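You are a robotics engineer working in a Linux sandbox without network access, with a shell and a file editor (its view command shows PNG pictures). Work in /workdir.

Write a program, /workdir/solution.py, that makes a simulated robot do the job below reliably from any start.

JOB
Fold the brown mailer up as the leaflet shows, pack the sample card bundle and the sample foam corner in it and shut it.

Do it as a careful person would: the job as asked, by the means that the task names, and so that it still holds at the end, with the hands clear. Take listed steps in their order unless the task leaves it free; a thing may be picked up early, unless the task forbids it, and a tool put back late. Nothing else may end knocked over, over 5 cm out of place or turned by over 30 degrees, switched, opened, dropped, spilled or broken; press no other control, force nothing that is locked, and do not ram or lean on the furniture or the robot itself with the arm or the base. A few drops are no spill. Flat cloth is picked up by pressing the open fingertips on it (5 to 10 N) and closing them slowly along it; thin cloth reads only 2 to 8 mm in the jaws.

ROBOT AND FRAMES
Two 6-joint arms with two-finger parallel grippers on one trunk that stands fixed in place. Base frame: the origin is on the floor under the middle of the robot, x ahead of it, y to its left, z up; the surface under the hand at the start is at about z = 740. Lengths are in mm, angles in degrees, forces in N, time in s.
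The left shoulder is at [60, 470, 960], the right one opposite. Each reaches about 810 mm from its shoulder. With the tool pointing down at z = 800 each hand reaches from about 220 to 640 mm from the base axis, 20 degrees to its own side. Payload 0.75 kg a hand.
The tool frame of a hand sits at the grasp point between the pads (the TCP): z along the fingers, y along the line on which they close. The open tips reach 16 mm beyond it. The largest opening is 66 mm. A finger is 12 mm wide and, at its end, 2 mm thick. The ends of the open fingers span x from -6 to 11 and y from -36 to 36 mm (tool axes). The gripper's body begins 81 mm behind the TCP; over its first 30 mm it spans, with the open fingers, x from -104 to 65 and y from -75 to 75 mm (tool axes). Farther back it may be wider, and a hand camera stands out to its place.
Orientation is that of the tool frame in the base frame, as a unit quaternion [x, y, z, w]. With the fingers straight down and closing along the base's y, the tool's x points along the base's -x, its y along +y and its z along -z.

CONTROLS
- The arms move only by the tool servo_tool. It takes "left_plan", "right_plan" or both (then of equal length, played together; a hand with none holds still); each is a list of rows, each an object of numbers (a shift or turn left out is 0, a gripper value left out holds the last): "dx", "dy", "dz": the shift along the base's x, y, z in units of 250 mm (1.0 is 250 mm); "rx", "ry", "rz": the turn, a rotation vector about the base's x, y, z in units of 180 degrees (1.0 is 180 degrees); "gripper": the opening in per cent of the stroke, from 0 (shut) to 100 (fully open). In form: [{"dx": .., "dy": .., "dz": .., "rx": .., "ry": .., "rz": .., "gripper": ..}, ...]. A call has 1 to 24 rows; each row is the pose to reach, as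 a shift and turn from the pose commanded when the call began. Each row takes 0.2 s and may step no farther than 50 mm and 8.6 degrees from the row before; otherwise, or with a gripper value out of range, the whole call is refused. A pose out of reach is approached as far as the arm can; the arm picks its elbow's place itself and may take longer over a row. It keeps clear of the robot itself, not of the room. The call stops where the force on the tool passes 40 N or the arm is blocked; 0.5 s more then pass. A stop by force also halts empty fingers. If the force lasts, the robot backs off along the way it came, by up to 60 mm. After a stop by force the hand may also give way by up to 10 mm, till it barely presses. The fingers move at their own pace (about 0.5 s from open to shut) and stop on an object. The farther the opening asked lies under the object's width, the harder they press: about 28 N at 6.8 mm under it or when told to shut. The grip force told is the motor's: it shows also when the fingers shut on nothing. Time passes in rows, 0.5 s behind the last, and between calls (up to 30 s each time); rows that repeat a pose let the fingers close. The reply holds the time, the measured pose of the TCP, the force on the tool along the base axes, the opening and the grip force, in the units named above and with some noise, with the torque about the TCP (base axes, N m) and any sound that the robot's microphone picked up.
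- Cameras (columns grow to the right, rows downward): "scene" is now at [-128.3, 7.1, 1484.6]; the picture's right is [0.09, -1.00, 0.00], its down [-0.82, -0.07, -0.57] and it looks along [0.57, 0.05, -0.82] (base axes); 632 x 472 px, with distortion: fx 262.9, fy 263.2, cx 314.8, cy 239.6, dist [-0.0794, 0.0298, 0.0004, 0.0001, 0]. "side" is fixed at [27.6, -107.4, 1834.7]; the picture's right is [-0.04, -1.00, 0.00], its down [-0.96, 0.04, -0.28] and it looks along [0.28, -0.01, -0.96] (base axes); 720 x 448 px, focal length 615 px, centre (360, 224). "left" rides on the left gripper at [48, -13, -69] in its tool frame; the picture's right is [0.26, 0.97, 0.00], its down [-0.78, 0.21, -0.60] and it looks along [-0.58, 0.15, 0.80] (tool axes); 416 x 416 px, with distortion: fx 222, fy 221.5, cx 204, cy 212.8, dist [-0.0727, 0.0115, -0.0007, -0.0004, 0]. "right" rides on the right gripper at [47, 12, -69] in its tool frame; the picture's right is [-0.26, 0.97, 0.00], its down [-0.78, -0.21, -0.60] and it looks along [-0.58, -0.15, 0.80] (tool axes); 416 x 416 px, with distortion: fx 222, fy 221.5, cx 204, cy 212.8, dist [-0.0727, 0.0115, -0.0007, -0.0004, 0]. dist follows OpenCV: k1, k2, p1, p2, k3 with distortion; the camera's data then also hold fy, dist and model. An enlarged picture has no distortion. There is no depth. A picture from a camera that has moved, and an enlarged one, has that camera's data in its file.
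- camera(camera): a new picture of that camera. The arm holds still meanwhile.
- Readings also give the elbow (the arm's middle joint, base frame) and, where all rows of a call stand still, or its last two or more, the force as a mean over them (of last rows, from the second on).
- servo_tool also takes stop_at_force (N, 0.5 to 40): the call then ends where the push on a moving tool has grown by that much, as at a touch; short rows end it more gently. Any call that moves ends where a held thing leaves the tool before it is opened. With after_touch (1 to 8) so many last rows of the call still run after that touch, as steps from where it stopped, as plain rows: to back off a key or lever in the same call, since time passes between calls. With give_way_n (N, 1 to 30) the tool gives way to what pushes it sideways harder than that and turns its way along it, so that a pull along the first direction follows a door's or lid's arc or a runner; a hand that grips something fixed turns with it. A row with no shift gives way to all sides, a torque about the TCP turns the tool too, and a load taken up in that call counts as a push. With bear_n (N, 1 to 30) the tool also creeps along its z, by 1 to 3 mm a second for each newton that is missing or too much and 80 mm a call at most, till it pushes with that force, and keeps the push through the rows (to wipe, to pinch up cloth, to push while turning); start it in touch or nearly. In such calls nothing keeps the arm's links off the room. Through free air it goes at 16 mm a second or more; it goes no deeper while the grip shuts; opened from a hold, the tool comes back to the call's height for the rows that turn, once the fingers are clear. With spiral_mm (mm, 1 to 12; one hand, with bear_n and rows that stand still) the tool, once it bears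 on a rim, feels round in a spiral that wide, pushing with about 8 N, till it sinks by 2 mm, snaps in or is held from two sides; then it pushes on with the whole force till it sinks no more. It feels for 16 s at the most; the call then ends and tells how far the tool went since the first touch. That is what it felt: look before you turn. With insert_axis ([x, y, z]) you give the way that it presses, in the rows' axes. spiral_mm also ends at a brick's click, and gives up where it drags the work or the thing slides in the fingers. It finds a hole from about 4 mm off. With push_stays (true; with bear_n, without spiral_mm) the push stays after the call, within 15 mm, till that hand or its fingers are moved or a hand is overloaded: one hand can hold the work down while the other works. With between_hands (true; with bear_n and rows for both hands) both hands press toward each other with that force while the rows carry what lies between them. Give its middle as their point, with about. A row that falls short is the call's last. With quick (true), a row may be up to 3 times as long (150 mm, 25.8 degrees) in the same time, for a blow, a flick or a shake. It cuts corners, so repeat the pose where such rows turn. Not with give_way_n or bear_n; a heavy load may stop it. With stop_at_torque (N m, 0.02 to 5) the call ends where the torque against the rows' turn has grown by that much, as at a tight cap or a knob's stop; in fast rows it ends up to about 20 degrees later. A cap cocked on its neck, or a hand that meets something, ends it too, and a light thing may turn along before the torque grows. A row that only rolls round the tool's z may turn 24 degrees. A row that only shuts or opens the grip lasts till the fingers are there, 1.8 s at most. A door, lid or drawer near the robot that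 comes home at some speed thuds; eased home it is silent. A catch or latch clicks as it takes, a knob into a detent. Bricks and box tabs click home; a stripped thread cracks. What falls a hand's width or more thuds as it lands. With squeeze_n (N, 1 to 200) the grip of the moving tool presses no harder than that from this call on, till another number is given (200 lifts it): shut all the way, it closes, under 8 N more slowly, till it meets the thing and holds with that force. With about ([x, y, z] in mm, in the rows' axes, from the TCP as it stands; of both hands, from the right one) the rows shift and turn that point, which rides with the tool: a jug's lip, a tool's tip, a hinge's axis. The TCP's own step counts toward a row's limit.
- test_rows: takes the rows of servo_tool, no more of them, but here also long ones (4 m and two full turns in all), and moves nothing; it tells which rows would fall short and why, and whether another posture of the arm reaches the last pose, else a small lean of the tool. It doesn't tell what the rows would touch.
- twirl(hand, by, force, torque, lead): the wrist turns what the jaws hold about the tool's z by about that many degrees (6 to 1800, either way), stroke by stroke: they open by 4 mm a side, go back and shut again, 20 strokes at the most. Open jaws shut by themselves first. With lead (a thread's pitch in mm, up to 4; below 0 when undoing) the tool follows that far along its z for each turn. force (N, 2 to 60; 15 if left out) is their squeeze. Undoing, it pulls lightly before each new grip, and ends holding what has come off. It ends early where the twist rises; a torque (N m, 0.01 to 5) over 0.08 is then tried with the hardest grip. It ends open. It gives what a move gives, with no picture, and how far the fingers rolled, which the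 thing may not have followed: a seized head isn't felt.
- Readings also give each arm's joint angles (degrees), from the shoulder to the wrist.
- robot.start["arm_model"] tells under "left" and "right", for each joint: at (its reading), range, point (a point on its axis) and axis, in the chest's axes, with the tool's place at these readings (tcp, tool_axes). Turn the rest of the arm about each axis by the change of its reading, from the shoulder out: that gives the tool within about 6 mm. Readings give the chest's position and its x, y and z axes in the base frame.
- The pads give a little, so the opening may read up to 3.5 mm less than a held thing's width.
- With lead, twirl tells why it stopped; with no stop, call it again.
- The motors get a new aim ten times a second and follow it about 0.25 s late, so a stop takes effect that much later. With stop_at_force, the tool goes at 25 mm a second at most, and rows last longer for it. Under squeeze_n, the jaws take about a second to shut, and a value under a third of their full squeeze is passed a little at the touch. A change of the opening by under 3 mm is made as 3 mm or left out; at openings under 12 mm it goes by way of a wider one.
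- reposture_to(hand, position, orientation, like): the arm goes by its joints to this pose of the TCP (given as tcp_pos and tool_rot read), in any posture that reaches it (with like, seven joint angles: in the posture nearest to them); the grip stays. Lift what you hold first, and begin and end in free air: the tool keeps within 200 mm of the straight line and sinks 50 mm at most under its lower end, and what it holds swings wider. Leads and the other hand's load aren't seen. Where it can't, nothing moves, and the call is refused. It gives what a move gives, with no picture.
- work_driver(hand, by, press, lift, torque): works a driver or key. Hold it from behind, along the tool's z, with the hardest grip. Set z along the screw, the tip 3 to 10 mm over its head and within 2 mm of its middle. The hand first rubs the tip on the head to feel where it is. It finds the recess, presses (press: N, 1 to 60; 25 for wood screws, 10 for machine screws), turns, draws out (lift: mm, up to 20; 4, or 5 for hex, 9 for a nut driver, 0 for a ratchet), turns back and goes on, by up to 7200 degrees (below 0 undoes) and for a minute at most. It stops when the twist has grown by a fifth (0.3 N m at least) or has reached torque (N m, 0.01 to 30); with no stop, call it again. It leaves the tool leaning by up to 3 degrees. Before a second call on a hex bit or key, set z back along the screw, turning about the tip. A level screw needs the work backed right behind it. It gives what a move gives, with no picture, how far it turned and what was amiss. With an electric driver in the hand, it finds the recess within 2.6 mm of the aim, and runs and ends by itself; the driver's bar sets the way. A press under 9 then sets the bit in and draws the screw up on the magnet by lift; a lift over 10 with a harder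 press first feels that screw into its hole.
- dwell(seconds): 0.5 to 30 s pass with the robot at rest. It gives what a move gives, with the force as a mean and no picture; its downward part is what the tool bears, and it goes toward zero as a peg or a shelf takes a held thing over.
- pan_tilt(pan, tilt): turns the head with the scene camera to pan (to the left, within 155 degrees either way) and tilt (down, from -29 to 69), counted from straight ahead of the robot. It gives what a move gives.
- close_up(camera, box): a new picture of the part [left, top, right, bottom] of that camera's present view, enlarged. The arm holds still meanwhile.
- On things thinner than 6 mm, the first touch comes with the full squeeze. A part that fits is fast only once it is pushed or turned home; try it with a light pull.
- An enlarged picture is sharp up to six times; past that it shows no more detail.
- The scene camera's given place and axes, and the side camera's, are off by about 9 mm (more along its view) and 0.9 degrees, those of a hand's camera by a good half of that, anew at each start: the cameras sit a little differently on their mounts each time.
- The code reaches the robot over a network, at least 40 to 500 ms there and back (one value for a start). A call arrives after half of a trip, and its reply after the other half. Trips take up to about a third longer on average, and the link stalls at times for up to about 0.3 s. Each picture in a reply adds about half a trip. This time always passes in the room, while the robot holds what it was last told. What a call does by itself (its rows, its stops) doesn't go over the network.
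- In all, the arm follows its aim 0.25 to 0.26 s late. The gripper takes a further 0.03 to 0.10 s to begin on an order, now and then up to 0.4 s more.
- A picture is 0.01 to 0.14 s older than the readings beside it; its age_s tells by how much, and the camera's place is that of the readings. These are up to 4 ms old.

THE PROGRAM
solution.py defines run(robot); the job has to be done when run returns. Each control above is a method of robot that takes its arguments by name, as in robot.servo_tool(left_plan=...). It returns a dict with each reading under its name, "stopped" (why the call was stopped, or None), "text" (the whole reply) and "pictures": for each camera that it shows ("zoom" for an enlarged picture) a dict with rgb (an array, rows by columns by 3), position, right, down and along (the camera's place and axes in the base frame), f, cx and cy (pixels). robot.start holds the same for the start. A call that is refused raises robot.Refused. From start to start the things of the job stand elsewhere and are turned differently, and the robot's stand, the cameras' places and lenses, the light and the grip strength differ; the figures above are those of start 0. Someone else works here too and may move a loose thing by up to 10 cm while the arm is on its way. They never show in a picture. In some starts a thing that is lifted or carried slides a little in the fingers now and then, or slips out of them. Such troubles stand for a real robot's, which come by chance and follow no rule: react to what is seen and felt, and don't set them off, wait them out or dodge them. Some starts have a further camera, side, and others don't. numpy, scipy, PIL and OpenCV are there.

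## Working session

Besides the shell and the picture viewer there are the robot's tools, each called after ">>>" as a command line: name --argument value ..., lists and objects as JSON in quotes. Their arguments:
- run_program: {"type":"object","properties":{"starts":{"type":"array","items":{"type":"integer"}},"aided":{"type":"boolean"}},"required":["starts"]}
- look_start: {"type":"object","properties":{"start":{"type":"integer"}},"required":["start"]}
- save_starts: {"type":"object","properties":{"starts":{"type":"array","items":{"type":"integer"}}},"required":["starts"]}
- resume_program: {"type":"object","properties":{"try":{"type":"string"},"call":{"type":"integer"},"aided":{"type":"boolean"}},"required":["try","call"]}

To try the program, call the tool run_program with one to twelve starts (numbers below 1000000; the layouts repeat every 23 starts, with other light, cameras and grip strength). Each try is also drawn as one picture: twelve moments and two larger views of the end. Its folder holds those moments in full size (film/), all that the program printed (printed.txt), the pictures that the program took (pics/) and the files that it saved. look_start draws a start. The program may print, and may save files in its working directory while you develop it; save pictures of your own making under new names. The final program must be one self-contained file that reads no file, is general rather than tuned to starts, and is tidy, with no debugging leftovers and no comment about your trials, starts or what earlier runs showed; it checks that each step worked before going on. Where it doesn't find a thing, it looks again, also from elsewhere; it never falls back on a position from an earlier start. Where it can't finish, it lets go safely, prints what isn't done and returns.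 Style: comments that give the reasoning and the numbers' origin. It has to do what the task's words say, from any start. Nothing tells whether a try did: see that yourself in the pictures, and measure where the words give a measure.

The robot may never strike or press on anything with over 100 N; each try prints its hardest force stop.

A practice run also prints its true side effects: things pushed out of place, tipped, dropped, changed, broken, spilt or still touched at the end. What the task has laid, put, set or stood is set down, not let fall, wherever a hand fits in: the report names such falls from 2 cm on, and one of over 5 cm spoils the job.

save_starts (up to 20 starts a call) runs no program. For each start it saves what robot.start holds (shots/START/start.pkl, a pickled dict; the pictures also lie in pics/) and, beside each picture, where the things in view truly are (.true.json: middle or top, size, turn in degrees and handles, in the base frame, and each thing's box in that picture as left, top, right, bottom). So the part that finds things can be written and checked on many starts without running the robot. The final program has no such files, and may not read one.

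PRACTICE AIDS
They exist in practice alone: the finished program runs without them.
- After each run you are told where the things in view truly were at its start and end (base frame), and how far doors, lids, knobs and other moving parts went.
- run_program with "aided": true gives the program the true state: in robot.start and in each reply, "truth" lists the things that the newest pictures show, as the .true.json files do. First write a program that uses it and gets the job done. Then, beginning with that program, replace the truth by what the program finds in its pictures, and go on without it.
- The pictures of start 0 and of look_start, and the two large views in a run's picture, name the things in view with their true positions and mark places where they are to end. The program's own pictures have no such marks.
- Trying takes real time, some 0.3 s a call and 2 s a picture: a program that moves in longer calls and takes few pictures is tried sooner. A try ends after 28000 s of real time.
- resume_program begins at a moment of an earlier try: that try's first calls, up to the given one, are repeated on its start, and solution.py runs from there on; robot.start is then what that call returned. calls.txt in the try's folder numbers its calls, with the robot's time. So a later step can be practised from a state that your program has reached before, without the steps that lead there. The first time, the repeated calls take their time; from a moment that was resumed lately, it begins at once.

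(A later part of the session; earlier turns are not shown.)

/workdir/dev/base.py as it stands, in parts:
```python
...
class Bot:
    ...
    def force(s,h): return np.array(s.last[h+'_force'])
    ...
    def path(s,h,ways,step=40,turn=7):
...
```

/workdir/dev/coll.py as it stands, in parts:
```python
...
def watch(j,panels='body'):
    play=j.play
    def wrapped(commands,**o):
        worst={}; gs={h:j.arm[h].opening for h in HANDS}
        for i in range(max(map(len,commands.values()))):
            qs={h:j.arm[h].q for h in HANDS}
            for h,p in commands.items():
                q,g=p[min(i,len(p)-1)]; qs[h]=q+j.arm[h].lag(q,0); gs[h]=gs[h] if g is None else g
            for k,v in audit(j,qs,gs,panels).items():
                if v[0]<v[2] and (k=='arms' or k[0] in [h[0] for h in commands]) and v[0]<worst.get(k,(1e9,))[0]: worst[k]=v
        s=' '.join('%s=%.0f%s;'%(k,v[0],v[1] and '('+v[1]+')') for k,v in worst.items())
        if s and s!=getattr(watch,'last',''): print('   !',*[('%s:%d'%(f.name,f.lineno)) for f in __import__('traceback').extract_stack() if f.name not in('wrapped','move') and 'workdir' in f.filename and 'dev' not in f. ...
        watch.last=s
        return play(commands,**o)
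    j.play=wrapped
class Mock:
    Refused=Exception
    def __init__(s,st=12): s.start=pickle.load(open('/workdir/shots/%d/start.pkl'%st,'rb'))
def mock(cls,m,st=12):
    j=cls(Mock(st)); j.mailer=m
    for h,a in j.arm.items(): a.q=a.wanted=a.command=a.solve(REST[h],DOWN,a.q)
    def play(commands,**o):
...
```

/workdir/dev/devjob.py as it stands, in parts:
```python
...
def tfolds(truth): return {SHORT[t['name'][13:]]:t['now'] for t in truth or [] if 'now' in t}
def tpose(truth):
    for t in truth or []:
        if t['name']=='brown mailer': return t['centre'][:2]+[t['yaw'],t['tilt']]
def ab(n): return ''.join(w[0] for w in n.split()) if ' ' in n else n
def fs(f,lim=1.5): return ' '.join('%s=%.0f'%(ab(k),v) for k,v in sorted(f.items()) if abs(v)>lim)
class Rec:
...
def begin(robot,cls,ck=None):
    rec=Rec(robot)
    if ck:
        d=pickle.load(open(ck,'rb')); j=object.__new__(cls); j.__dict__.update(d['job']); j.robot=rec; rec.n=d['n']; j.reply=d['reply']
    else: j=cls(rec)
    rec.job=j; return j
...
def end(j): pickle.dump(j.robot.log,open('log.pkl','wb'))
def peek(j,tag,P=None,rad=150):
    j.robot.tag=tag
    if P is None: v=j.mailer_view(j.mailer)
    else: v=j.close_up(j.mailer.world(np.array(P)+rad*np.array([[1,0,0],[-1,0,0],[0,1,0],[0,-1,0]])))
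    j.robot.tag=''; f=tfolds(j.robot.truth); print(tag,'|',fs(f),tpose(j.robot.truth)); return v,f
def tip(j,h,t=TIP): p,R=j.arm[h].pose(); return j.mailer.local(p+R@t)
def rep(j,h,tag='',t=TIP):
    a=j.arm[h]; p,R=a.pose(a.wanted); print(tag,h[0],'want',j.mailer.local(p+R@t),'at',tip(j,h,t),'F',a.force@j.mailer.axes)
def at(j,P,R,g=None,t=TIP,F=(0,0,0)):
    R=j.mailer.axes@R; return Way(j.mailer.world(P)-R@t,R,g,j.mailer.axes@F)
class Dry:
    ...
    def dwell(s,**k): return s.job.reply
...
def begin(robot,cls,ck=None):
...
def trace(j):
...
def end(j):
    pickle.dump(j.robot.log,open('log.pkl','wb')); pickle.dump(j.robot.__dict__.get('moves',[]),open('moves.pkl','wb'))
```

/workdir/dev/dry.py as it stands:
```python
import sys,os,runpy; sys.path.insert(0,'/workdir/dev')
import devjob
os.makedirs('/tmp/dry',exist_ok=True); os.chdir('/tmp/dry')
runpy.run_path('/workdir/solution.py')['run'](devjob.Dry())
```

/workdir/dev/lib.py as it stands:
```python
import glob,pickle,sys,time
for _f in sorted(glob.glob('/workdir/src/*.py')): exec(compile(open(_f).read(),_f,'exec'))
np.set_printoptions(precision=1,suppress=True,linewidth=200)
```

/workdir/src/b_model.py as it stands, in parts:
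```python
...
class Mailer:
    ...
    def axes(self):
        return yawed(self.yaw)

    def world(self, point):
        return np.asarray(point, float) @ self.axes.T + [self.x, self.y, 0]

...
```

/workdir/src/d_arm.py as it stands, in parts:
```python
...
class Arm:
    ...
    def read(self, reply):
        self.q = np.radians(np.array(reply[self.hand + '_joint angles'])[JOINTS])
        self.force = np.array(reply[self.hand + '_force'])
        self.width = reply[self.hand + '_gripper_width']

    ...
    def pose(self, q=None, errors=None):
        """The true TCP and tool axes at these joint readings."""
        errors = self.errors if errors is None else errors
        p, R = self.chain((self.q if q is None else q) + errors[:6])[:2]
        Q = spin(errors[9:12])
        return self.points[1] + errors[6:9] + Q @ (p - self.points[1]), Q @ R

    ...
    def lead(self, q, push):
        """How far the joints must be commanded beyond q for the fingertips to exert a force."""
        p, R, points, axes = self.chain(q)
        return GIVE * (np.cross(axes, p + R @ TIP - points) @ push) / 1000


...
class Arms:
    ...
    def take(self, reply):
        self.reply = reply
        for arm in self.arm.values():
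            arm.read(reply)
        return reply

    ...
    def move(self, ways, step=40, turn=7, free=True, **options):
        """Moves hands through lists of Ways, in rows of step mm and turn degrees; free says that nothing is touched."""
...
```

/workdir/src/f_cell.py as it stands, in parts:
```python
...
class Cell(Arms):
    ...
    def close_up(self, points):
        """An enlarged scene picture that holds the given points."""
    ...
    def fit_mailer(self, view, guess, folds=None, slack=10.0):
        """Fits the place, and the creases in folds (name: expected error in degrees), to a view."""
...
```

>>> run_program --starts '[12]' --aided true

```text
start 12: the program ran to its end; ended at 232 s after 101 calls; force stops 0; side effects: sample box is still touched; picture: runs/024_start12/film.png
truly, at the start (base frame, mm): brown mailer middle [387.0, 130.0, 741.0], turned -88.0 degrees; sample card bundle middle [391.0, 453.0, 748.0], turned 55.0 degrees; brown mailer inside top [391.0, 130.0, 743.0], turned -88.0 degrees; sample foam corner middle [531.0, -172.0, 748.0], turned 33.0 degrees; brown mailer right wall top middle [391.0, -30.0, 741.0], turned to 0.0 degrees (shut 90.0, open 0.0); brown mailer right inner wall middle [392.0, -64.0, 741.0], turned to 0.0 degrees (shut 90.0, open 0.0); brown mailer right outer wall middle [391.0, 5.0, 741.0], turned to -0.0 degrees (shut 90.0, open 0.0); brown mailer right front ear middle [304.0, 13.0, 741.0], turned to -0.0 degrees (shut 90.0, open 0.0); brown mailer right back ear middle [477.0, 18.0, 741.0], turned to 0.0 degrees (shut 90.0, open 0.0); brown mailer front wall middle [300.0, 128.0, 741.0], turned to 0.0 degrees (shut 90.0, open 0.0); brown mailer back wall middle [475.0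, 132.0, 741.0], turned to -0.0 degrees (shut 90.0, open 0.0); brown mailer left wall top middle [383.0, 290.0, 741.0], turned to 0.0 degrees (shut 90.0, open 0.0); brown mailer left outer wall middle [384.0, 255.0, 741.0], turned to -0.0 degrees (shut 90.0, open 0.0); brown mailer left inner wall middle [382.0, 324.0, 741.0], turned to 0.0 degrees (shut 90.0, open 0.0); brown mailer left front ear middle [298.0, 243.0, 741.0], turned to -0.0 degrees (shut 90.0, open 0.0); brown mailer right lid wing middle [565.0, 30.0, 741.0], turned to 0.0 degrees (shut 90.0, open 0.0)
truly, at the end (base frame, mm): brown mailer middle [394.0, 128.0, 741.0], turned -92.0 degrees; sample card bundle middle [391.0, 453.0, 748.0], turned 55.0 degrees; brown mailer inside top [398.0, 128.0, 743.0], turned -92.0 degrees; sample foam corner middle [531.0, -172.0, 748.0], turned 33.0 degrees; brown mailer right outer wall middle [390.0, 4.0, 742.0], turned to 0.0 degrees (shut 90.0, open 0.0); brown mailer front wall middle [306.0, 131.0, 742.0], turned to 0.0 degrees (shut 90.0, open 0.0); brown mailer right front ear middle [304.0, 16.0, 742.0], turned to 0.0 degrees (shut 90.0, open 0.0); brown mailer right wall top middle [389.0, -31.0, 742.0], turned to -0.0 degrees (shut 90.0, open 0.0); brown mailer left front ear middle [311.0, 246.0, 742.0], turned to 0.0 degrees (shut 90.0, open 0.0); brown mailer right back ear middle [477.0, 11.0, 742.0], turned to 0.0 degrees (shut 90.0, open 0.0); brown mailer right inner wall middle [388.0, -66.0, 742.0], turned to -0.0 degrees (shut 90.0, open 0.0); brown mailer back wall middle [482.0, 126.0, 742.0], turned to 0.0 degrees (shut 90.0, open 0.0); brown mailer left outer wall middle [398.0, 253.0, 742.0], turned to 0.1 degrees (shut 90.0,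 open 0.0); brown mailer left wall top middle [399.0, 288.0, 742.0], turned to -0.0 degrees (shut 90.0, open 0.0); brown mailer left inner wall middle [400.0, 323.0, 742.0], turned to -0.0 degrees (shut 90.0, open 0.0); brown mailer left back ear middle [484.0, 241.0, 742.0], turned to 0.0 degrees (shut 90.0, open 0.0)
truly, parts that move: brown mailer right wall top turns from 90 (shut) to 0 (open) degrees: 0 at the start, 0 to 0 on the way, -0 at the end; brown mailer right inner wall turns from 90 (shut) to 0 (open) degrees: 0 at the start, 0 to 0 on the way, -0 at the end; brown mailer right outer wall turns from 90 (shut) to 0 (open) degrees: -0 at the start, -0 to -0 on the way, 0 at the end; brown mailer right front ear turns from 90 (shut) to 0 (open) degrees: -0 at the start, -0 to -0 on the way, 0 at the end; brown mailer right back ear turns from 90 (shut) to 0 (open) degrees: 0 at the start, 0 to 0 on the way, 0 at the end; brown mailer front wall turns from 90 (shut) to 0 (open) degrees: 0 at the start, 0 to 0 on the way, 0 at the end; brown mailer back wall turns from 90 (shut) to 0 (open) degrees: -0 at the start, -0 to -0 on the way, 0 at the end; brown mailer left wall top turns from 90 (shut) to 0 (open) degrees: 0 at the start, 0 to 0 on the way, -0 at the end
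CK cal 48
   ! r table=-27(cam); r rail:right top=6; r rail:right inner=6; r cam:right outer=4; r cam:right top=0; r cam:right inner=-1;
 r want [ 65.  -15.    3.5] at [ 62.3 -14.8   8.1] F [ 3.1 -1.4 29.2]
held |  [388.0, 131.0, -89.0, 0]
   ! l deck=8(rail);
   down [ -53.1 -125.7    1.7] [-1.7 -2.6 12. ] 0.0 [388.0, 131.0, -89.0, 0]
   pre [ -51.6 -116.2    3.2] [-0.1 -5.1  0.1] 0.0 [389.0, 130.0, -90.0, 0]
   2 [ -51.5 -115.9    3.5] [ 0.2 -4.5 -1.3] 0.0 [390.0, 130.0, -90.0, 0]
   5 [ -52.7 -109.6    8.2] [ 1.2 -0.5  0. ] 0.0 [390.0, 130.0, -90.0, 0]
   9 [ -52.4 -108.7   12.5] [-0.1 -1.1 -0.8] 0.0 [390.0, 130.0, -90.0, 0]
   14 [ -53.  -108.3   18.7] [-0.  -0.4 -1.9] 0.0 [390.0, 130.0, -90.0, 0]
held |  [390.0, 130.0, -90.0, 0]
   down [ -53.2 -128.6    1.4] [-1.9 -3.5 13. ] 0.0 [390.0, 130.0, -90.0, 0]
   pre [ -53.  -113.7    2.8] [-0.5 -5.3 -0.4] 0.0 [393.0, 129.0, -92.0, 0]
   2 [ -54.  -107.     6.5] [ 0.5 -0.1 -1. ] 0.0 [393.0, 129.0, -92.0, 0]
   5 [ -53.6 -106.2    9.3] [-0.2 -0.1 -2. ] 0.0 [393.0, 129.0, -92.0, 0]
   9 [ -53.4 -105.4   13.6] [ 0.1 -1.2 -1.5] 0.0 [393.0, 129.0, -92.0, 0]
   14 [ -53.4 -104.1   20.1] [-0.2  0.4 -2.5] 0.0 [393.0, 129.0, -92.0, 0]
   ! arms=5(d405/d405);
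   push70 [-51.3 -74.2  37. ] [-1.9 -0.6  0.5] 0.0 [393.0, 129.0, -92.0, 0]
   ! arms=14(d405/d405);
   off [ -52.7 -100.8   38. ] [ 1.6  1.4 -1.6] 0.0 [393.0, 129.0, -92.0, 0]
   ! arms=4(d405/d405);
   push90 [-51.8 -59.8  36.5] [-2.1 -0.4  0.7] 0.0 [393.0, 129.0, -92.0, 0]
   ! arms=2(d405/d405);
   off [ -52.5 -100.1   38.4] [ 1.1  0.6 -1.7] 0.0 [393.0, 129.0, -92.0, 0]
   30s [ -52.5 -100.1   38.4] [ 1.1  0.6 -1.7] 0.0 [393.0, 129.0, -92.0, 0]
   ! arms=1(d405/d405);
   push110 [-52.4 -49.8  38. ] [-11.6  -9.3   6.3] 0.0 [393.0, 129.0, -92.0, 0]
   ! arms=2(d405/d405);
   off [ -53.6 -100.3   37.7] [ 2.   1.3 -1.3] 0.0 [393.0, 129.0, -92.0, 0]
   ! arms=3(d405/d405);
   push120 [-52.5 -42.8  39.1] [-13.7 -14.    8.6] 0.0 [394.0, 128.0, -92.0, 0]
   ! arms=4(d405/d405);
   off [-52.4 -99.2  38.6] [ 1.3  2.1 -0.7] 0.0 [394.0, 128.0, -92.0, 0]
   60s [-52.4 -99.2  38.6] [ 1.3  2.1 -0.7] 0.0 [394.0, 128.0, -92.0, 0]
```

```bash
cd /workdir; ls runs/024_start12; python3 - <<'E'
import re
s=open('dev/coll.py').read()
s=s.replace("qs[h]=q+j.arm[h].lag(q,0);","qs[h]=q+j.arm[h].lag(q,0)-j.arm[h].lead(q,getattr(j,'_push',{}).get(h,j.arm[h].push));")
s=s.replace("    j.play=wrapped\nclass","    j.play=wrapped\n    move=j.move\n    def wm(ways,**o):\n        j._push={h:(w[-1].push+j.arm[h].push)/2 for h,w in ways.items()}\n        return move(ways,**o)\n    j.move=wm\nclass")
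s=s.replace("f.name not in('wrapped','move')","f.name not in('wrapped','move','wm')")
open('dev/coll.py','w').write(s)
E
cat > solution.py <<'E'
import sys; sys.path.insert(0,'/workdir/dev')
from devjob import *
from coll import *
def tf(j,n,P=(0,-60,30)):
    j.close_up(j.mailer.world(np.array(P)+110*np.array([[1,0,0],[-1,0,0],[0,1,0],[0,-1,0]]))); return tfolds(j.robot.truth).get(n,np.nan)
def run(robot):
    j=begin(robot,Cell,'/workdir/runs/024_start12/ck_cal.pkl')
    try:
        trace(j); watch(j)
        RH=aim([-0.85,0,-1],[0,0,-1]); PH=np.array([5,15,7.])
        j.move({'right':[at(j,PH+[60,0,100],RH,0),at(j,PH+[0,0,12],RH)]}); j.move({'right':[at(j,PH,RH),at(j,PH,RH,F=[0,0,-18])]},step=4); rep(j,'right')
        h='left'
        def st(tag): print('  ',tag,tip(j,h,T),j.arm[h].force@j.mailer.axes,tf(j,'front'),tpose(j.robot.truth))
        for pre,down in ((4,8),(7,10),(2,8)):
            v,_=peek(j,'held'); j.mailer=j.fit_mailer(v,j.mailer)[0]
            R=aim([0,0.2,-1],[-1,0,0]); T=TIP+[0,-33.5*np.sign(R[1,1]),0]; X=-22
            j.move({h:[at(j,[X,-125,110],R,66,T),at(j,[X,-125,12],R,66,T)]})
            j.move({h:[at(j,[X,-125,1],R,66,T),at(j,[X,-124,1],R,66,T,[0,0,-down])]},step=4); st('down')
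            j.move({h:[at(j,[X,-119,1],R,66,T,[0,pre+2,-down])]},step=2); st('pre')
            def arc(a):
                a=np.radians(a); u=np.array([0,-np.cos(a),np.sin(a)]); t=np.array([0,np.sin(a),np.cos(a)])
                return at(j,np.array([X,-56.6,1])+62.4*u,R,66,T,-pre*u+min(2.5,a*10)*t)
            for a in (1,6,12,20,28,38):
                j.move({h:[arc(a)]},step=5); st(a); f=tfolds(j.robot.truth).get('front',0)
                if a>=12 and f<2: break
            else: break
            j.move({h:[at(j,[X,-135,40],R,66,T)]},free=False)
    finally: end(j)
E
python3 dev/dry.py 2>&1 | grep -E '!|Error|Failed'
```

```text
calls.txt
ck_cal.pkl
film
film.png
log.pkl
moves.pkl
pics
printed.txt
solution.py
   ! run:11 r leaflet=8(rail); r lim=6(j1);
   ! run:11 r leaflet=10(rail); r lim=4(j1);
```

>>> resume_program --try "024_start12" --call 48 --aided true

```text
start 12: the program ran to its end; ended at 119 s after 41 calls; force stops 0; side effects: sample box is still touched; picture: runs/025_start12/film.png
truly, at the start (base frame, mm): brown mailer middle [387.0, 130.0, 741.0], turned -88.0 degrees; sample card bundle middle [391.0, 453.0, 748.0], turned 55.0 degrees; brown mailer inside top [391.0, 130.0, 743.0], turned -88.0 degrees; sample foam corner middle [531.0, -172.0, 748.0], turned 33.0 degrees; brown mailer right wall top middle [391.0, -30.0, 741.0], turned to 0.0 degrees (shut 90.0, open 0.0); brown mailer right inner wall middle [392.0, -64.0, 741.0], turned to 0.0 degrees (shut 90.0, open 0.0); brown mailer right outer wall middle [391.0, 5.0, 741.0], turned to -0.0 degrees (shut 90.0, open 0.0); brown mailer right front ear middle [304.0, 13.0, 741.0], turned to -0.0 degrees (shut 90.0, open 0.0); brown mailer right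 back ear middle [477.0, 18.0, 741.0], turned to 0.0 degrees (shut 90.0, open 0.0); brown mailer front wall middle [300.0, 128.0, 741.0], turned to 0.0 degrees (shut 90.0, open 0.0); brown mailer back wall middle [475.0, 132.0, 741.0], turned to -0.0 degrees (shut 90.0, open 0.0); brown mailer left wall top middle [383.0, 290.0, 741.0], turned to 0.0 degrees (shut 90.0, open 0.0); brown mailer left outer wall middle [384.0, 255.0, 741.0], turned to -0.0 degrees (shut 90.0, open 0.0); brown mailer left inner wall middle [382.0, 324.0, 741.0], turned to 0.0 degrees (shut 90.0, open 0.0); brown mailer left front ear middle [298.0, 243.0, 741.0], turned to -0.0 degrees (shut 90.0, open 0.0); brown mailer right lid wing middle [565.0, 30.0, 741.0], turned to 0.0 degrees (shut 90.0, open 0.0)
truly, at the end (base frame, mm): brown mailer middle [388.0, 130.0, 741.0], turned -89.0 degrees; sample card bundle middle [391.0, 453.0, 748.0], turned 55.0 degrees; brown mailer inside top [392.0, 130.0, 743.0], turned -89.0 degrees; sample foam corner middle [531.0, -172.0, 748.0], turned 33.0 degrees; brown mailer front wall middle [301.0, 128.0, 742.0], turned to 1.0 degrees (shut 90.0, open 0.0); brown mailer back wall middle [477.0, 132.0, 742.0], turned to 0.0 degrees (shut 90.0, open 0.0); brown mailer left front ear middle [299.0, 243.0, 742.0], turned to 0.0 degrees (shut 90.0, open 0.0); brown mailer right outer wall middle [391.0, 5.0, 742.0], turned to 0.1 degrees (shut 90.0, open 0.0); brown mailer right back ear middle [477.0, 17.0, 742.0], turned to 0.0 degrees (shut 90.0, open 0.0); brown mailer left outer wall middle [386.0, 255.0, 742.0], turned to 0.0 degrees (shut 90.0, open 0.0); brown mailer right front ear middle [304.0, 14.0, 742.0], turned to 0.0 degrees (shut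 90.0, open 0.0); brown mailer left back ear middle [473.0, 247.0, 742.0], turned to 0.0 degrees (shut 90.0, open 0.0); brown mailer right wall top middle [392.0, -30.0, 742.0], turned to 0.0 degrees (shut 90.0, open 0.0); brown mailer lid middle [563.0, 134.0, 742.0], turned to -0.0 degrees (shut 90.0, open 0.0); brown mailer left wall top middle [385.0, 290.0, 742.0], turned to -0.0 degrees (shut 90.0, open 0.0); brown mailer right inner wall middle [392.0, -64.0, 742.0], turned to -0.0 degrees (shut 90.0, open 0.0)
truly, parts that move: brown mailer right wall top turns from 90 (shut) to 0 (open) degrees: 0 at the start, 0 to 0 on the way, 0 at the end; brown mailer right inner wall turns from 90 (shut) to 0 (open) degrees: 0 at the start, 0 to 0 on the way, -0 at the end; brown mailer right outer wall turns from 90 (shut) to 0 (open) degrees: -0 at the start, -0 to 0.1 on the way, 0.1 at the end; brown mailer right front ear turns from 90 (shut) to 0 (open) degrees: -0 at the start, -0 to -0 on the way, 0 at the end; brown mailer right back ear turns from 90 (shut) to 0 (open) degrees: 0 at the start, 0 to 0 on the way, 0 at the end; brown mailer front wall turns from 90 (shut) to 0 (open) degrees: 0 at the start, 0 to 1.1 on the way, 1 at the end; brown mailer back wall turns from 90 (shut) to 0 (open) degrees: -0 at the start, -0 to -0 on the way, 0 at the end; brown mailer left wall top turns from 90 (shut) to 0 (open) degrees: 0 at the start, 0 to 0 on the way, -0 at the end
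   ! r leaflet=10(rail); r lim=5(j1);
   ! r leaflet=8(rail); r lim=2(j1); r table=-12(cam); r cam:base=3; r cam:right outer=-1;
 r want [ 5. 15.  7.] at [ 4.2 15.8  7.9] F [ 0.   0.9 22.4]
held |  [387.0, 130.0, -88.0, 0]
   down [ -22.1 -126.3    1.8] [ 1.   0.5 12.7] 0.0 [387.0, 130.0, -88.0, 0]
   ! arms=16(d405/rail);
   pre [ -22.6 -126.1    0.8] [ -5.9 -16.1  21.7] 0.0 [387.0, 130.0, -88.0, 0]
   1 [ -22.3 -118.6    2.2] [ 0.2 -2.5 -2.3] 0.4 [388.0, 130.0, -89.0, 0]
   6 [ -22.4 -113.2    9.5] [ 0.2 -0.3 -1.7] 0.6 [388.0, 130.0, -89.0, 0]
   12 [ -22.7 -109.1   15.9] [ 1.  -0.1 -1.1] 0.6 [388.0, 130.0, -89.0, 0]
held |  [388.0, 130.0, -89.0, 0]
   down [ -26.  -126.5    1.2] [-2.1  0.4 17.2] 0.6 [388.0, 130.0, -89.0, 0]
   ! arms=14(d405/rail);
   pre [ -25.6 -125.7    1.2] [ -7.1 -15.9  22.4] 0.6 [388.0, 130.0, -89.0, 0]
   1 [ -24.2 -117.4    2.8] [-1.4 -6.5 -2.3] 1.1 [388.0, 130.0, -89.0, 0]
   6 [ -23.9 -109.1   10.6] [ 0.9  0.2 -1.9] 1.0 [388.0, 130.0, -89.0, 0]
   12 [ -24.3 -105.4   17. ] [ 0.6  0.4 -1.6] 1.0 [388.0, 130.0, -89.0, 0]
held |  [388.0, 130.0, -89.0, 0]
   down [ -22.4 -127.3    1.2] [-0.5 -0.8 16.1] 1.0 [388.0, 130.0, -89.0, 0]
   ! arms=18(d405/rail);
   pre [ -22.3 -127.     1.1] [ -5.9 -12.5  21.2] 1.0 [388.0, 130.0, -89.0, 0]
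   1 [ -21.5 -118.8    3.5] [-0.5 -0.4 -1.3] 1.0 [388.0, 130.0, -89.0, 0]
   6 [ -20.6 -117.5    8.1] [-1.2 -0.8 -1.5] 1.0 [388.0, 130.0, -89.0, 0]
   12 [ -22.2 -113.5   15.5] [-0.4 -0.5 -1.5] 1.0 [388.0, 130.0, -89.0, 0]
```

```bash
cd /workdir; cat > solution.py <<'E'
import sys; sys.path.insert(0,'/workdir/dev')
from devjob import *
from coll import *
def tf(j,n,P=(0,-60,30)):
    j.close_up(j.mailer.world(np.array(P)+110*np.array([[1,0,0],[-1,0,0],[0,1,0],[0,-1,0]]))); return tfolds(j.robot.truth).get(n,np.nan)
def run(robot):
    j=begin(robot,Cell,'/workdir/runs/024_start12/ck_cal.pkl')
    try:
        trace(j)
        RH=aim([-0.85,0,-1],[0,0,-1]); PH=np.array([5,15,7.])
        j.move({'right':[at(j,PH+[60,0,100],RH,0),at(j,PH+[0,0,12],RH)]}); j.move({'right':[at(j,PH,RH),at(j,PH,RH,F=[0,0,-22])]},step=4); rep(j,'right')
        h='left'
        def st(tag): print('  ',tag,tip(j,h,T)[1:],(j.arm[h].force@j.mailer.axes)[1:],tf(j,'front'),tpose(j.robot.truth)[::3])
        for pre,tilt in ((12,0.2),(12,0.6),(18,0.1)):
            v,_=peek(j,'held'); j.mailer=j.fit_mailer(v,j.mailer)[0]
            R=aim([0,tilt,-1],[-1,0,0]); T=TIP+[0,-33.5*np.sign(R[1,1]),0]; X=-22
            if tilt>0.4: R=aim([0,tilt,-1],[-1,0,0])
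            j.move({h:[at(j,[X,-122,110],R,66,T),at(j,[X,-122,12],R,66,T)]})
            j.move({h:[at(j,[X,-122,2],R,66,T),at(j,[X,-122,2],R,66,T,[0,0,-3])]},step=4); st('down')
            j.move({h:[at(j,[X,-119,2],R,66,T,[0,pre,-2])]},step=2); st('pre')
            def arc(a):
                a=np.radians(a); u=np.array([0,-np.cos(a),np.sin(a)]); t=np.array([0,np.sin(a),np.cos(a)])
                return at(j,np.array([X,-56.6,2])+62.4*u,R,66,T,-pre*u+min(2.5,a*30)*t)
            for a in (0,1,2,3.5,5,8,12,20,28,38):
                j.move({h:[arc(a)]},step=5); st(a); f=tfolds(j.robot.truth).get('front',0)
                if tip(j,h,T)[2]>7 and f<2: break
            else: break
            j.move({h:[at(j,[X,-135,40],R,66,T)]},free=False)
    finally: end(j)
E
python3 dev/dry.py 2>&1 | grep -E '!|Error|Failed'
```

```text
TypeError: 'NoneType' object is not subscriptable
```

```bash
cd /workdir; python3 - <<'E'
s=open('dev/devjob.py').read()
s=s.replace("return t['centre'][:2]+[t['yaw'],t['tilt']]\n","return t['centre'][:2]+[t['yaw'],t['tilt']]\n    return []\n")
open('dev/devjob.py','w').write(s)
E
python3 dev/dry.py 2>&1 | grep -E '!|Error|Failed'
```

```text
(no output)
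```

>>> resume_program --try "024_start12" --call 48 --aided true

```text
start 12: the program ran to its end; ended at 109 s after 31 calls; force stops 0; side effects: sample box is still touched; picture: runs/026_start12/film.png
truly, at the start (base frame, mm): brown mailer middle [387.0, 130.0, 741.0], turned -88.0 degrees; sample card bundle middle [391.0, 453.0, 748.0], turned 55.0 degrees; brown mailer inside top [391.0, 130.0, 743.0], turned -88.0 degrees; sample foam corner middle [531.0, -172.0, 748.0], turned 33.0 degrees; brown mailer right wall top middle [391.0, -30.0, 741.0], turned to 0.0 degrees (shut 90.0, open 0.0); brown mailer right inner wall middle [392.0, -64.0, 741.0], turned to 0.0 degrees (shut 90.0, open 0.0); brown mailer right outer wall middle [391.0, 5.0, 741.0], turned to -0.0 degrees (shut 90.0, open 0.0); brown mailer right front ear middle [304.0, 13.0, 741.0], turned to -0.0 degrees (shut 90.0, open 0.0); brown mailer right back ear middle [477.0, 18.0, 741.0], turned to 0.0 degrees (shut 90.0, open 0.0); brown mailer front wall middle [300.0, 128.0, 741.0], turned to 0.0 degrees (shut 90.0, open 0.0); brown mailer back wall middle [475.0, 132.0, 741.0], turned to -0.0 degrees (shut 90.0, open 0.0); brown mailer left wall top middle [383.0, 290.0, 741.0], turned to 0.0 degrees (shut 90.0, open 0.0); brown mailer left outer wall middle [384.0, 255.0, 741.0], turned to -0.0 degrees (shut 90.0, open 0.0); brown mailer left inner wall middle [382.0, 324.0, 741.0], turned to 0.0 degrees (shut 90.0, open 0.0); brown mailer left front ear middle [298.0, 243.0, 741.0], turned to -0.0 degrees (shut 90.0, open 0.0); brown mailer right lid wing middle [565.0, 30.0, 741.0], turned to 0.0 degrees (shut 90.0, open 0.0)
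truly, at the end (base frame, mm): brown mailer middle [390.0, 130.0, 741.0], turned -89.0 degrees; sample card bundle middle [391.0, 453.0, 748.0], turned 55.0 degrees; brown mailer inside top [394.0, 130.0, 743.0], turned -89.0 degrees; sample foam corner middle [531.0, -172.0, 748.0], turned 33.0 degrees; brown mailer front wall middle [302.0, 129.0, 741.0], turned to 0.0 degrees (shut 90.0, open 0.0); brown mailer back wall middle [478.0, 131.0, 742.0], turned to 0.0 degrees (shut 90.0, open 0.0); brown mailer right outer wall middle [392.0, 5.0, 742.0], turned to 0.1 degrees (shut 90.0, open 0.0); brown mailer left front ear middle [302.0, 243.0, 742.0], turned to 0.0 degrees (shut 90.0, open 0.0); brown mailer right back ear middle [478.0, 16.0, 742.0], turned to 0.0 degrees (shut 90.0, open 0.0); brown mailer left outer wall middle [388.0, 255.0, 742.0], turned to 0.1 degrees (shut 90.0, open 0.0); brown mailer right front ear middle [305.0, 14.0, 742.0], turned to 0.0 degrees (shut 90.0, open 0.0); brown mailer left back ear middle [475.0, 246.0, 742.0], turned to 0.1 degrees (shut 90.0, open 0.0); brown mailer right wall top middle [392.0, -30.0, 742.0], turned to 0.0 degrees (shut 90.0, open 0.0); brown mailer lid middle [564.0, 132.0, 742.0], turned to -0.0 degrees (shut 90.0, open 0.0); brown mailer left wall top middle [388.0, 290.0, 742.0], turned to -0.0 degrees (shut 90.0, open 0.0); brown mailer right inner wall middle [393.0, -64.0, 742.0], turned to 0.0 degrees (shut 90.0, open 0.0)
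truly, parts that move: brown mailer right wall top turns from 90 (shut) to 0 (open) degrees: 0 at the start, 0 to 0 on the way, 0 at the end; brown mailer right inner wall turns from 90 (shut) to 0 (open) degrees: 0 at the start, 0 to 0 on the way, 0 at the end; brown mailer right outer wall turns from 90 (shut) to 0 (open) degrees: -0 at the start, -0 to 0.1 on the way, 0.1 at the end; brown mailer right front ear turns from 90 (shut) to 0 (open) degrees: -0 at the start, -0 to -0 on the way, 0 at the end; brown mailer right back ear turns from 90 (shut) to 0 (open) degrees: 0 at the start, 0 to 0 on the way, 0 at the end; brown mailer front wall turns from 90 (shut) to 0 (open) degrees: 0 at the start, 0 to 0 on the way, 0 at the end; brown mailer back wall turns from 90 (shut) to 0 (open) degrees: -0 at the start, -0 to -0 on the way, 0 at the end; brown mailer left wall top turns from 90 (shut) to 0 (open) degrees: 0 at the start, 0 to 0 on the way, -0 at the end
 r want [ 5. 15.  7.] at [ 3.9 13.8  7.9] F [-0.1 -0.1 25.9]
held |  [387.0, 130.0, -88.0, 0]
   down [-123.7    1.5] [-0.1  8.3] 0.0 [387.0, 0]
   pre [-105.1    5.4] [-0.4 -0.7] 0.0 [390.0, 0]
   0 [-93.7   6.9] [ 0.8 -1.8] 0.0 [390.0, 0]
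   1 [-95.4   7.8] [ 0.2 -1.4] 0.0 [390.0, 0]
held |  [390.0, 130.0, -89.0, 0]
   down [-120.4    7.3] [1.3 1.6] 0.0 [390.0, 0]
   pre [-97.9  12.9] [ 0.3 -1. ] 0.0 [390.0, 0]
   0 [-97.   14.5] [-0.4 -1. ] 0.0 [390.0, 0]
held |  [390.0, 130.0, -89.0, 0]
   down [-122.8    5.2] [-0.8  0.3] 0.0 [390.0, 0]
   pre [-82.1  16.6] [ 0.6 -1.8] 0.0 [390.0, 0]
   0 [-80.1  17.7] [ 0.2 -1.2] 0.0 [390.0, 0]
```

```bash
cd /workdir; cat > solution.py <<'E'
import sys; sys.path.insert(0,'/workdir/dev')
from devjob import *
from coll import *
def tf(j,n,P=(0,-60,30)):
    j.close_up(j.mailer.world(np.array(P)+110*np.array([[1,0,0],[-1,0,0],[0,1,0],[0,-1,0]]))); return tfolds(j.robot.truth).get(n,np.nan)
def hover(j,h,w,tol=0.8):
    a=j.arm[h]; off=np.zeros(3)
    for k in range(4):
        j.move({h:[Way(w.p+off,w.R,w.opening)]},free=k==0); e=w.p-a.pose()[0]
        if np.abs(e[:2]).max()<tol: break
        off=off+e*[1,1,0]
    print('hover',k,e,off); return off
def run(robot):
    j=begin(robot,Cell,'/workdir/runs/024_start12/ck_cal.pkl')
    try:
        trace(j); watch(j); h='left'; a=j.arm[h]
        def st(tag): print('  ',tag,tip(j,h,TIP+[0,sg*a.width/2,0])[1:],tip(j,h,TIP-[0,sg*a.width/2,0])[1:],a.width,j.reply[h+'_grip_force'],(a.force@j.mailer.axes)[1:],tf(j,'front'),tpose(j.robot.truth)[::3])
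        for S in (6,12,18):
            v,_=peek(j,'held'); j.mailer=j.fit_mailer(v,j.mailer)[0]
            X=-30
            def Rt(t): return aim([0,-np.tan(np.radians(t)),-1],[-1,0,0])
            R=Rt(-2.7); sg=np.sign(R[1,1]); T=TIP+[0,33*sg,0]; P=np.array([X,-55.5,3])
            j.move({h:[at(j,P+[0,0,110],R,66,T)]}); off=j.mailer.axes.T@hover(j,h,at(j,P+[0,0,12],R,66,T)); P=P+off
            j.move({h:[at(j,P,R,66,T),at(j,P,R,66,T,[0,0,-18])]},step=4); st('down')
            j.move({h:[at(j,P,R,0,T,[0,0,-18])]},squeeze_n=S); j.take(j.robot.dwell(seconds=1)); st('sq')
            T=TIP+[0,a.width/2*sg,0]
            for t in (0,3,8,15,25,40):
                j.move({h:[at(j,P,Rt(t),None,T,[0,0,-18])]},turn=3); st(t)
                if a.width<50: break
            j.move({h:[at(j,P,Rt(t),66,T,[0,0,-18])]}); st('open')
            j.move({h:[at(j,P+[0,0,60],Rt(t),66,T)]},free=False); st('up')
            j.move({h:[at(j,P+[0,0,110],R,66,T)]})
            if tfolds(j.robot.truth).get('front',0)>8: break
    finally: end(j)
E
python3 dev/dry.py 2>&1 | grep -E '!|Error|Failed'
```

```text
(no output)
```

>>> resume_program --try "024_start12" --call 48 --aided true

```text
start 12: the program ran to its end; ended at 135 s after 45 calls; force stops 0; side effects: sample box is still touched; picture: runs/027_start12/film.png
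truly, at the start (base frame, mm): brown mailer middle [387.0, 130.0, 741.0], turned -88.0 degrees; sample card bundle middle [391.0, 453.0, 748.0], turned 55.0 degrees; brown mailer inside top [391.0, 130.0, 743.0], turned -88.0 degrees; sample foam corner middle [531.0, -172.0, 748.0], turned 33.0 degrees; brown mailer right wall top middle [391.0, -30.0, 741.0], turned to 0.0 degrees (shut 90.0, open 0.0); brown mailer right inner wall middle [392.0, -64.0, 741.0], turned to 0.0 degrees (shut 90.0, open 0.0); brown mailer right outer wall middle [391.0, 5.0, 741.0], turned to -0.0 degrees (shut 90.0, open 0.0); brown mailer right front ear middle [304.0, 13.0, 741.0], turned to -0.0 degrees (shut 90.0, open 0.0); brown mailer right back ear middle [477.0, 18.0, 741.0], turned to 0.0 degrees (shut 90.0, open 0.0); brown mailer front wall middle [300.0, 128.0, 741.0], turned to 0.0 degrees (shut 90.0, open 0.0); brown mailer back wall middle [475.0, 132.0, 741.0], turned to -0.0 degrees (shut 90.0, open 0.0); brown mailer left wall top middle [383.0, 290.0, 741.0], turned to 0.0 degrees (shut 90.0, open 0.0); brown mailer left outer wall middle [384.0, 255.0, 741.0], turned to -0.0 degrees (shut 90.0, open 0.0); brown mailer left inner wall middle [382.0, 324.0, 741.0], turned to 0.0 degrees (shut 90.0, open 0.0); brown mailer left front ear middle [298.0, 243.0, 741.0], turned to -0.0 degrees (shut 90.0, open 0.0); brown mailer right lid wing middle [565.0, 30.0, 741.0], turned to 0.0 degrees (shut 90.0, open 0.0)
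truly, at the end (base frame, mm): brown mailer middle [383.0, 123.0, 895.0], turned -90.0 degrees; sample card bundle middle [391.0, 453.0, 748.0], turned 55.0 degrees; brown mailer inside top [385.0, 123.0, 899.0], turned -90.0 degrees; sample foam corner middle [531.0, -172.0, 748.0], turned 33.0 degrees; brown mailer front wall middle [312.0, 122.0, 845.0], turned to 9.1 degrees (shut 90.0, open 0.0); brown mailer left front ear middle [312.0, 237.0, 844.0], turned to 0.0 degrees (shut 90.0, open 0.0); brown mailer left outer wall middle [383.0, 248.0, 894.0], turned to 0.1 degrees (shut 90.0, open 0.0); brown mailer right front ear middle [313.0, 7.0, 847.0], turned to 0.0 degrees (shut 90.0, open 0.0); brown mailer left wall top middle [383.0, 283.0, 894.0], turned to -0.0 degrees (shut 90.0, open 0.0); brown mailer back wall middle [452.0, 124.0, 950.0], turned to -0.5 degrees (shut 90.0, open 0.0); brown mailer right outer wall middle [383.0, -2.0, 897.0], turned to 0.2 degrees (shut 90.0, open 0.0); brown mailer left inner wall middle [382.0, 317.0, 893.0], turned to -0.0 degrees (shut 90.0, open 0.0); brown mailer left back ear middle [451.0, 239.0, 948.0], turned to 0.1 degrees (shut 90.0, open 0.0); brown mailer right wall top middle [383.0, -37.0, 898.0], turned to -0.1 degrees (shut 90.0, open 0.0); brown mailer right back ear middle [451.0, 9.0, 951.0], turned to 0.0 degrees (shut 90.0, open 0.0); brown mailer right inner wall middle [383.0, -71.0, 898.0], turned to -0.1 degrees (shut 90.0, open 0.0)
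truly, parts that move: brown mailer right wall top turns from 90 (shut) to 0 (open) degrees: 0 at the start, -0.1 to 0 on the way, -0.1 at the end; brown mailer right inner wall turns from 90 (shut) to 0 (open) degrees: 0 at the start, -0.1 to 0 on the way, -0.1 at the end; brown mailer right outer wall turns from 90 (shut) to 0 (open) degrees: -0 at the start, -0 to 0.2 on the way, 0.2 at the end; brown mailer right front ear turns from 90 (shut) to 0 (open) degrees: -0 at the start, -0 to -0 on the way, 0 at the end; brown mailer right back ear turns from 90 (shut) to 0 (open) degrees: 0 at the start, 0 to 0 on the way, 0 at the end; brown mailer front wall turns from 90 (shut) to 0 (open) degrees: 0 at the start, 0 to 28 on the way, 9.1 at the end; brown mailer back wall turns from 90 (shut) to 0 (open) degrees: -0 at the start, -0.9 to -0 on the way, -0.5 at the end; brown mailer left wall top turns from 90 (shut) to 0 (open) degrees: 0 at the start, 0 to 0 on the way, -0 at the end
held |  [387.0, 130.0, -88.0, 0]
hover 2 [-0.3 -0.2  0.8] [ 0.4 -0.2  0. ]
   down [-56.5   4.7] [-122.3    1.5] 65.8 0.0 [ 0.9 32.7] 0.0 [387.0, 0]
   sq [-60.6   4.2] [-122.1    1.4] 61.6 4.9 [-2.  31.8] 0.0 [386.0, 0]
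   0 [-60.5   4.1] [-111.5    4.2] 51.0 4.9 [-2.8 25.4] 0.0 [386.0, 0]
   3 [-61.8   4.2] [-96.4   5.8] 34.7 0.6 [ 0.8 22.8] 0.0 [385.0, 0]
   open [-60.3   3.8] [-123.9    8.2] 63.8 0.0 [-10.   35.5] 0.0 [386.0, 0]
   up [-51.5  63.8] [-117.2   67. ] 65.8 0.0 [ 0.4 -1.1] 0.0 [386.0, 0]
held |  [386.0, 129.0, -89.0, 0]
hover 1 [0.  0.2 0.1] [ 2.4 -0.7  0. ]
   down [-53.6   4.2] [-119.3    1.2] 65.8 0.0 [-0.2 35. ] 0.0 [386.0, 0]
   sq [-56.7   4.1] [-119.6    1.3] 63.0 9.3 [-3.5 35.6] 0.0 [385.0, 0]
   0 [-56.8   4. ] [-119.5    4.3] 62.7 10.1 [-6.7 27.8] 2.9 [385.0, 0]
   3 [-56.7   4. ] [-119.3    7.7] 62.7 10.0 [-7.1 32.2] 6.1 [385.0, 0]
   8 [-56.7   4.2] [-118.4   13.4] 62.4 9.4 [-7.6 30.8] 11.2 [385.0, 0]
   15 [-56.5   4.3] [-116.5   20.8] 62.2 9.7 [-5.1 26.7] 18.2 [385.0, 0]
   25 [-56.8   4.1] [-112.4   30.6] 61.6 9.6 [-5.5 26.9] 28.0 [385.0, 0]
STOP 87 stopped in row 4 (left hand): the held thing left the tool; the commanded pose is now the measured one
   40 [-63.5   5.3] [-86.8  21.9] 28.6 0.1 [-0.8 -0.2] 9.1 [376.0, 0]
   open [-56.3   4.2] [-104.7   45.5] 63.6 0.1 [-6.3 20.4] 9.1 [386.0, 0]
   up [-48.1  69.1] [-99.2 111. ] 66.1 0.0 [-0.3 -1.8] 9.1 [394.0, 4]
```

View /workdir/runs/027_start12/film.png

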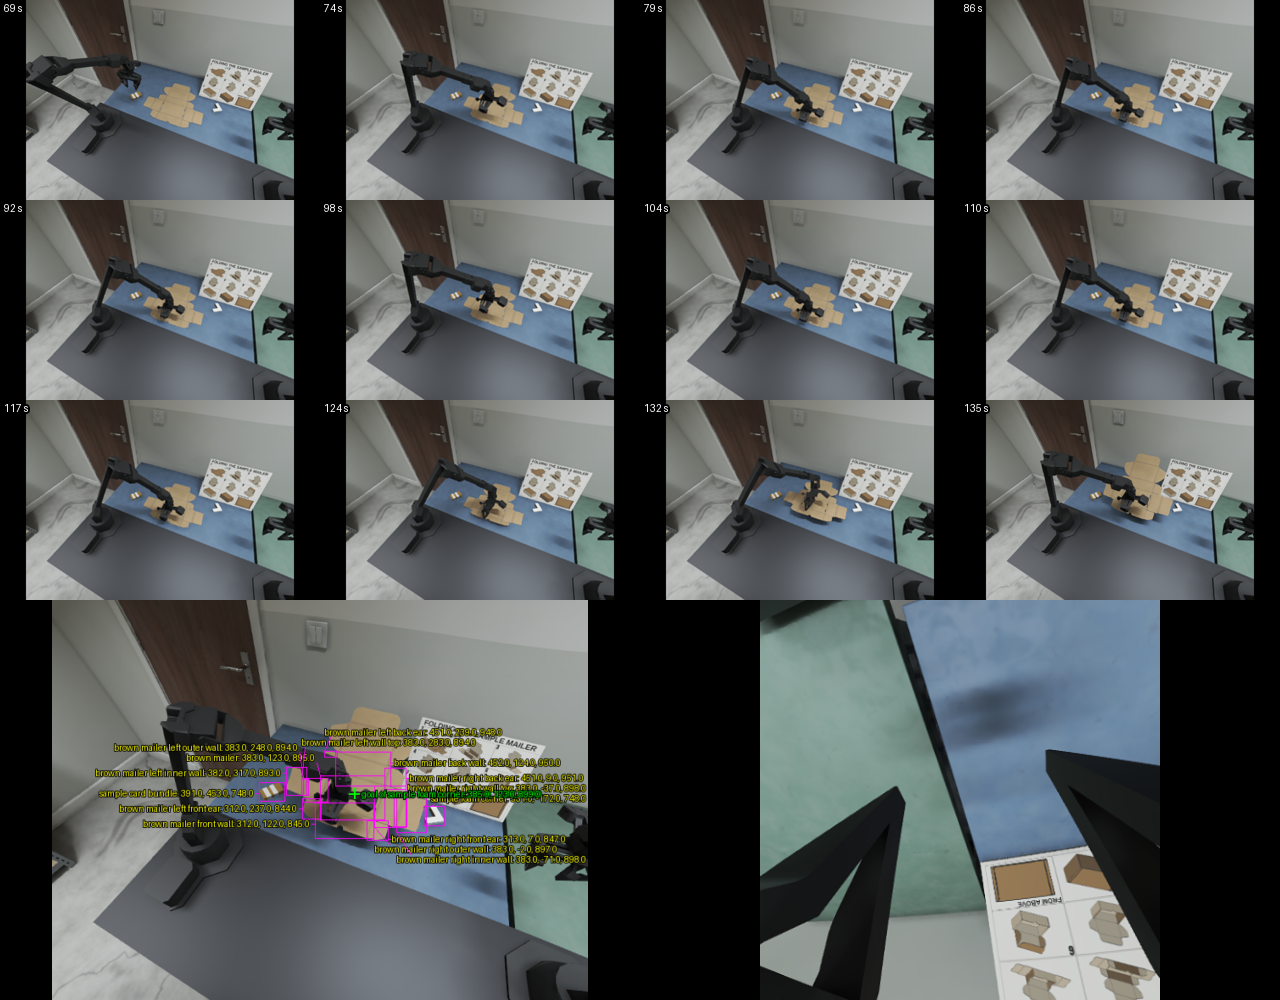

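```bash
cd /workdir; cat > solution.py <<'E'
import sys; sys.path.insert(0,'/workdir/dev')
from devjob import *
from coll import *
def tf(j,n,P=(0,-60,30)):
    j.close_up(j.mailer.world(np.array(P)+110*np.array([[1,0,0],[-1,0,0],[0,1,0],[0,-1,0]]))); return tfolds(j.robot.truth).get(n,np.nan)
def hover(j,h,w,tol=0.8):
    a=j.arm[h]; off=np.zeros(3)
    for k in range(4):
        j.move({h:[Way(w.p+off,w.R,w.opening)]},free=k==0); e=w.p-a.pose()[0]
        if np.abs(e[:2]).max()<tol: break
        off=off+e*[1,1,0]
    print('hover',k,e,off); return off
def run(robot):
    j=begin(robot,Cell,'/workdir/runs/024_start12/ck_cal.pkl')
    try:
        trace(j); watch(j); h='left'; a=j.arm[h]
        def st(tag): print('  ',tag,tip(j,h,TIP+[0,sg*a.width/2,0])[1:],tip(j,h,TIP-[0,sg*a.width/2,0])[1:],a.width,j.reply[h+'_grip_force'],(a.force@j.mailer.axes)[1:],tf(j,'front'),tpose(j.robot.truth)[::3])
        for S,X,Y,ts in ((14,0,-48.5,(0,8,20,28,34,40,46)),(14,-30,-51,(10,20,30,40)),(14,-30,-51,(10,20,30,40)),(14,-30,-51,(10,20,30))):
            v,_=peek(j,'held'); j.mailer=j.fit_mailer(v,j.mailer.but(tfolds(j.robot.truth)))[0]
            def Rt(t): return aim([0,-np.tan(np.radians(t)),-1],[-1,0,0])
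            R=Rt(-2.7); sg=np.sign(R[1,1]); T=TIP+[0,33*sg,0]; P=np.array([X,Y,4.5]); F=[0,0,-13]
            j.move({h:[at(j,P+[0,0,110],R,66,T)]}); off=j.mailer.axes.T@hover(j,h,at(j,P+[0,0,12+(X!=0)*60],R,66,T)); P=P+off
            j.move({h:[at(j,P,R,66,T),at(j,P,R,66,T,F)]},step=6); st('down')
            j.move({h:[at(j,P,R,0,T,F)]},squeeze_n=S); j.take(j.robot.dwell(seconds=1)); st('sq')
            for t in ts:
                T=TIP+[0,a.width/2*sg,0]
                ok=j.move({h:[at(j,P,Rt(t),None,T,F)]},turn=3); st(t)
                if not ok or (a.width<50 and X==0): break
            if ok:
                j.move({h:[at(j,P,Rt(max(t-22,0)),None,T,F)]},turn=3); st('back'); t=max(t-22,0)
            j.move({h:[at(j,P+[0,0,2],Rt(t),66,TIP+[0,33*sg,0])]},free=False); st('open')
            j.move({h:[at(j,P+[0,0,70],Rt(t),66,TIP+[0,33*sg,0])]},free=False); st('up')
            j.move({h:[at(j,P+[0,0,110],R,66,T)]})
    finally: end(j)
E
python3 dev/dry.py 2>&1 | grep -E '!|Error|Failed'
```

```text
   ! run:27 l leaflet=3(wrist);
   ! run:27 l leaflet=-11(wrist);
   ! run:30 l leaflet=-8(wrist);
```

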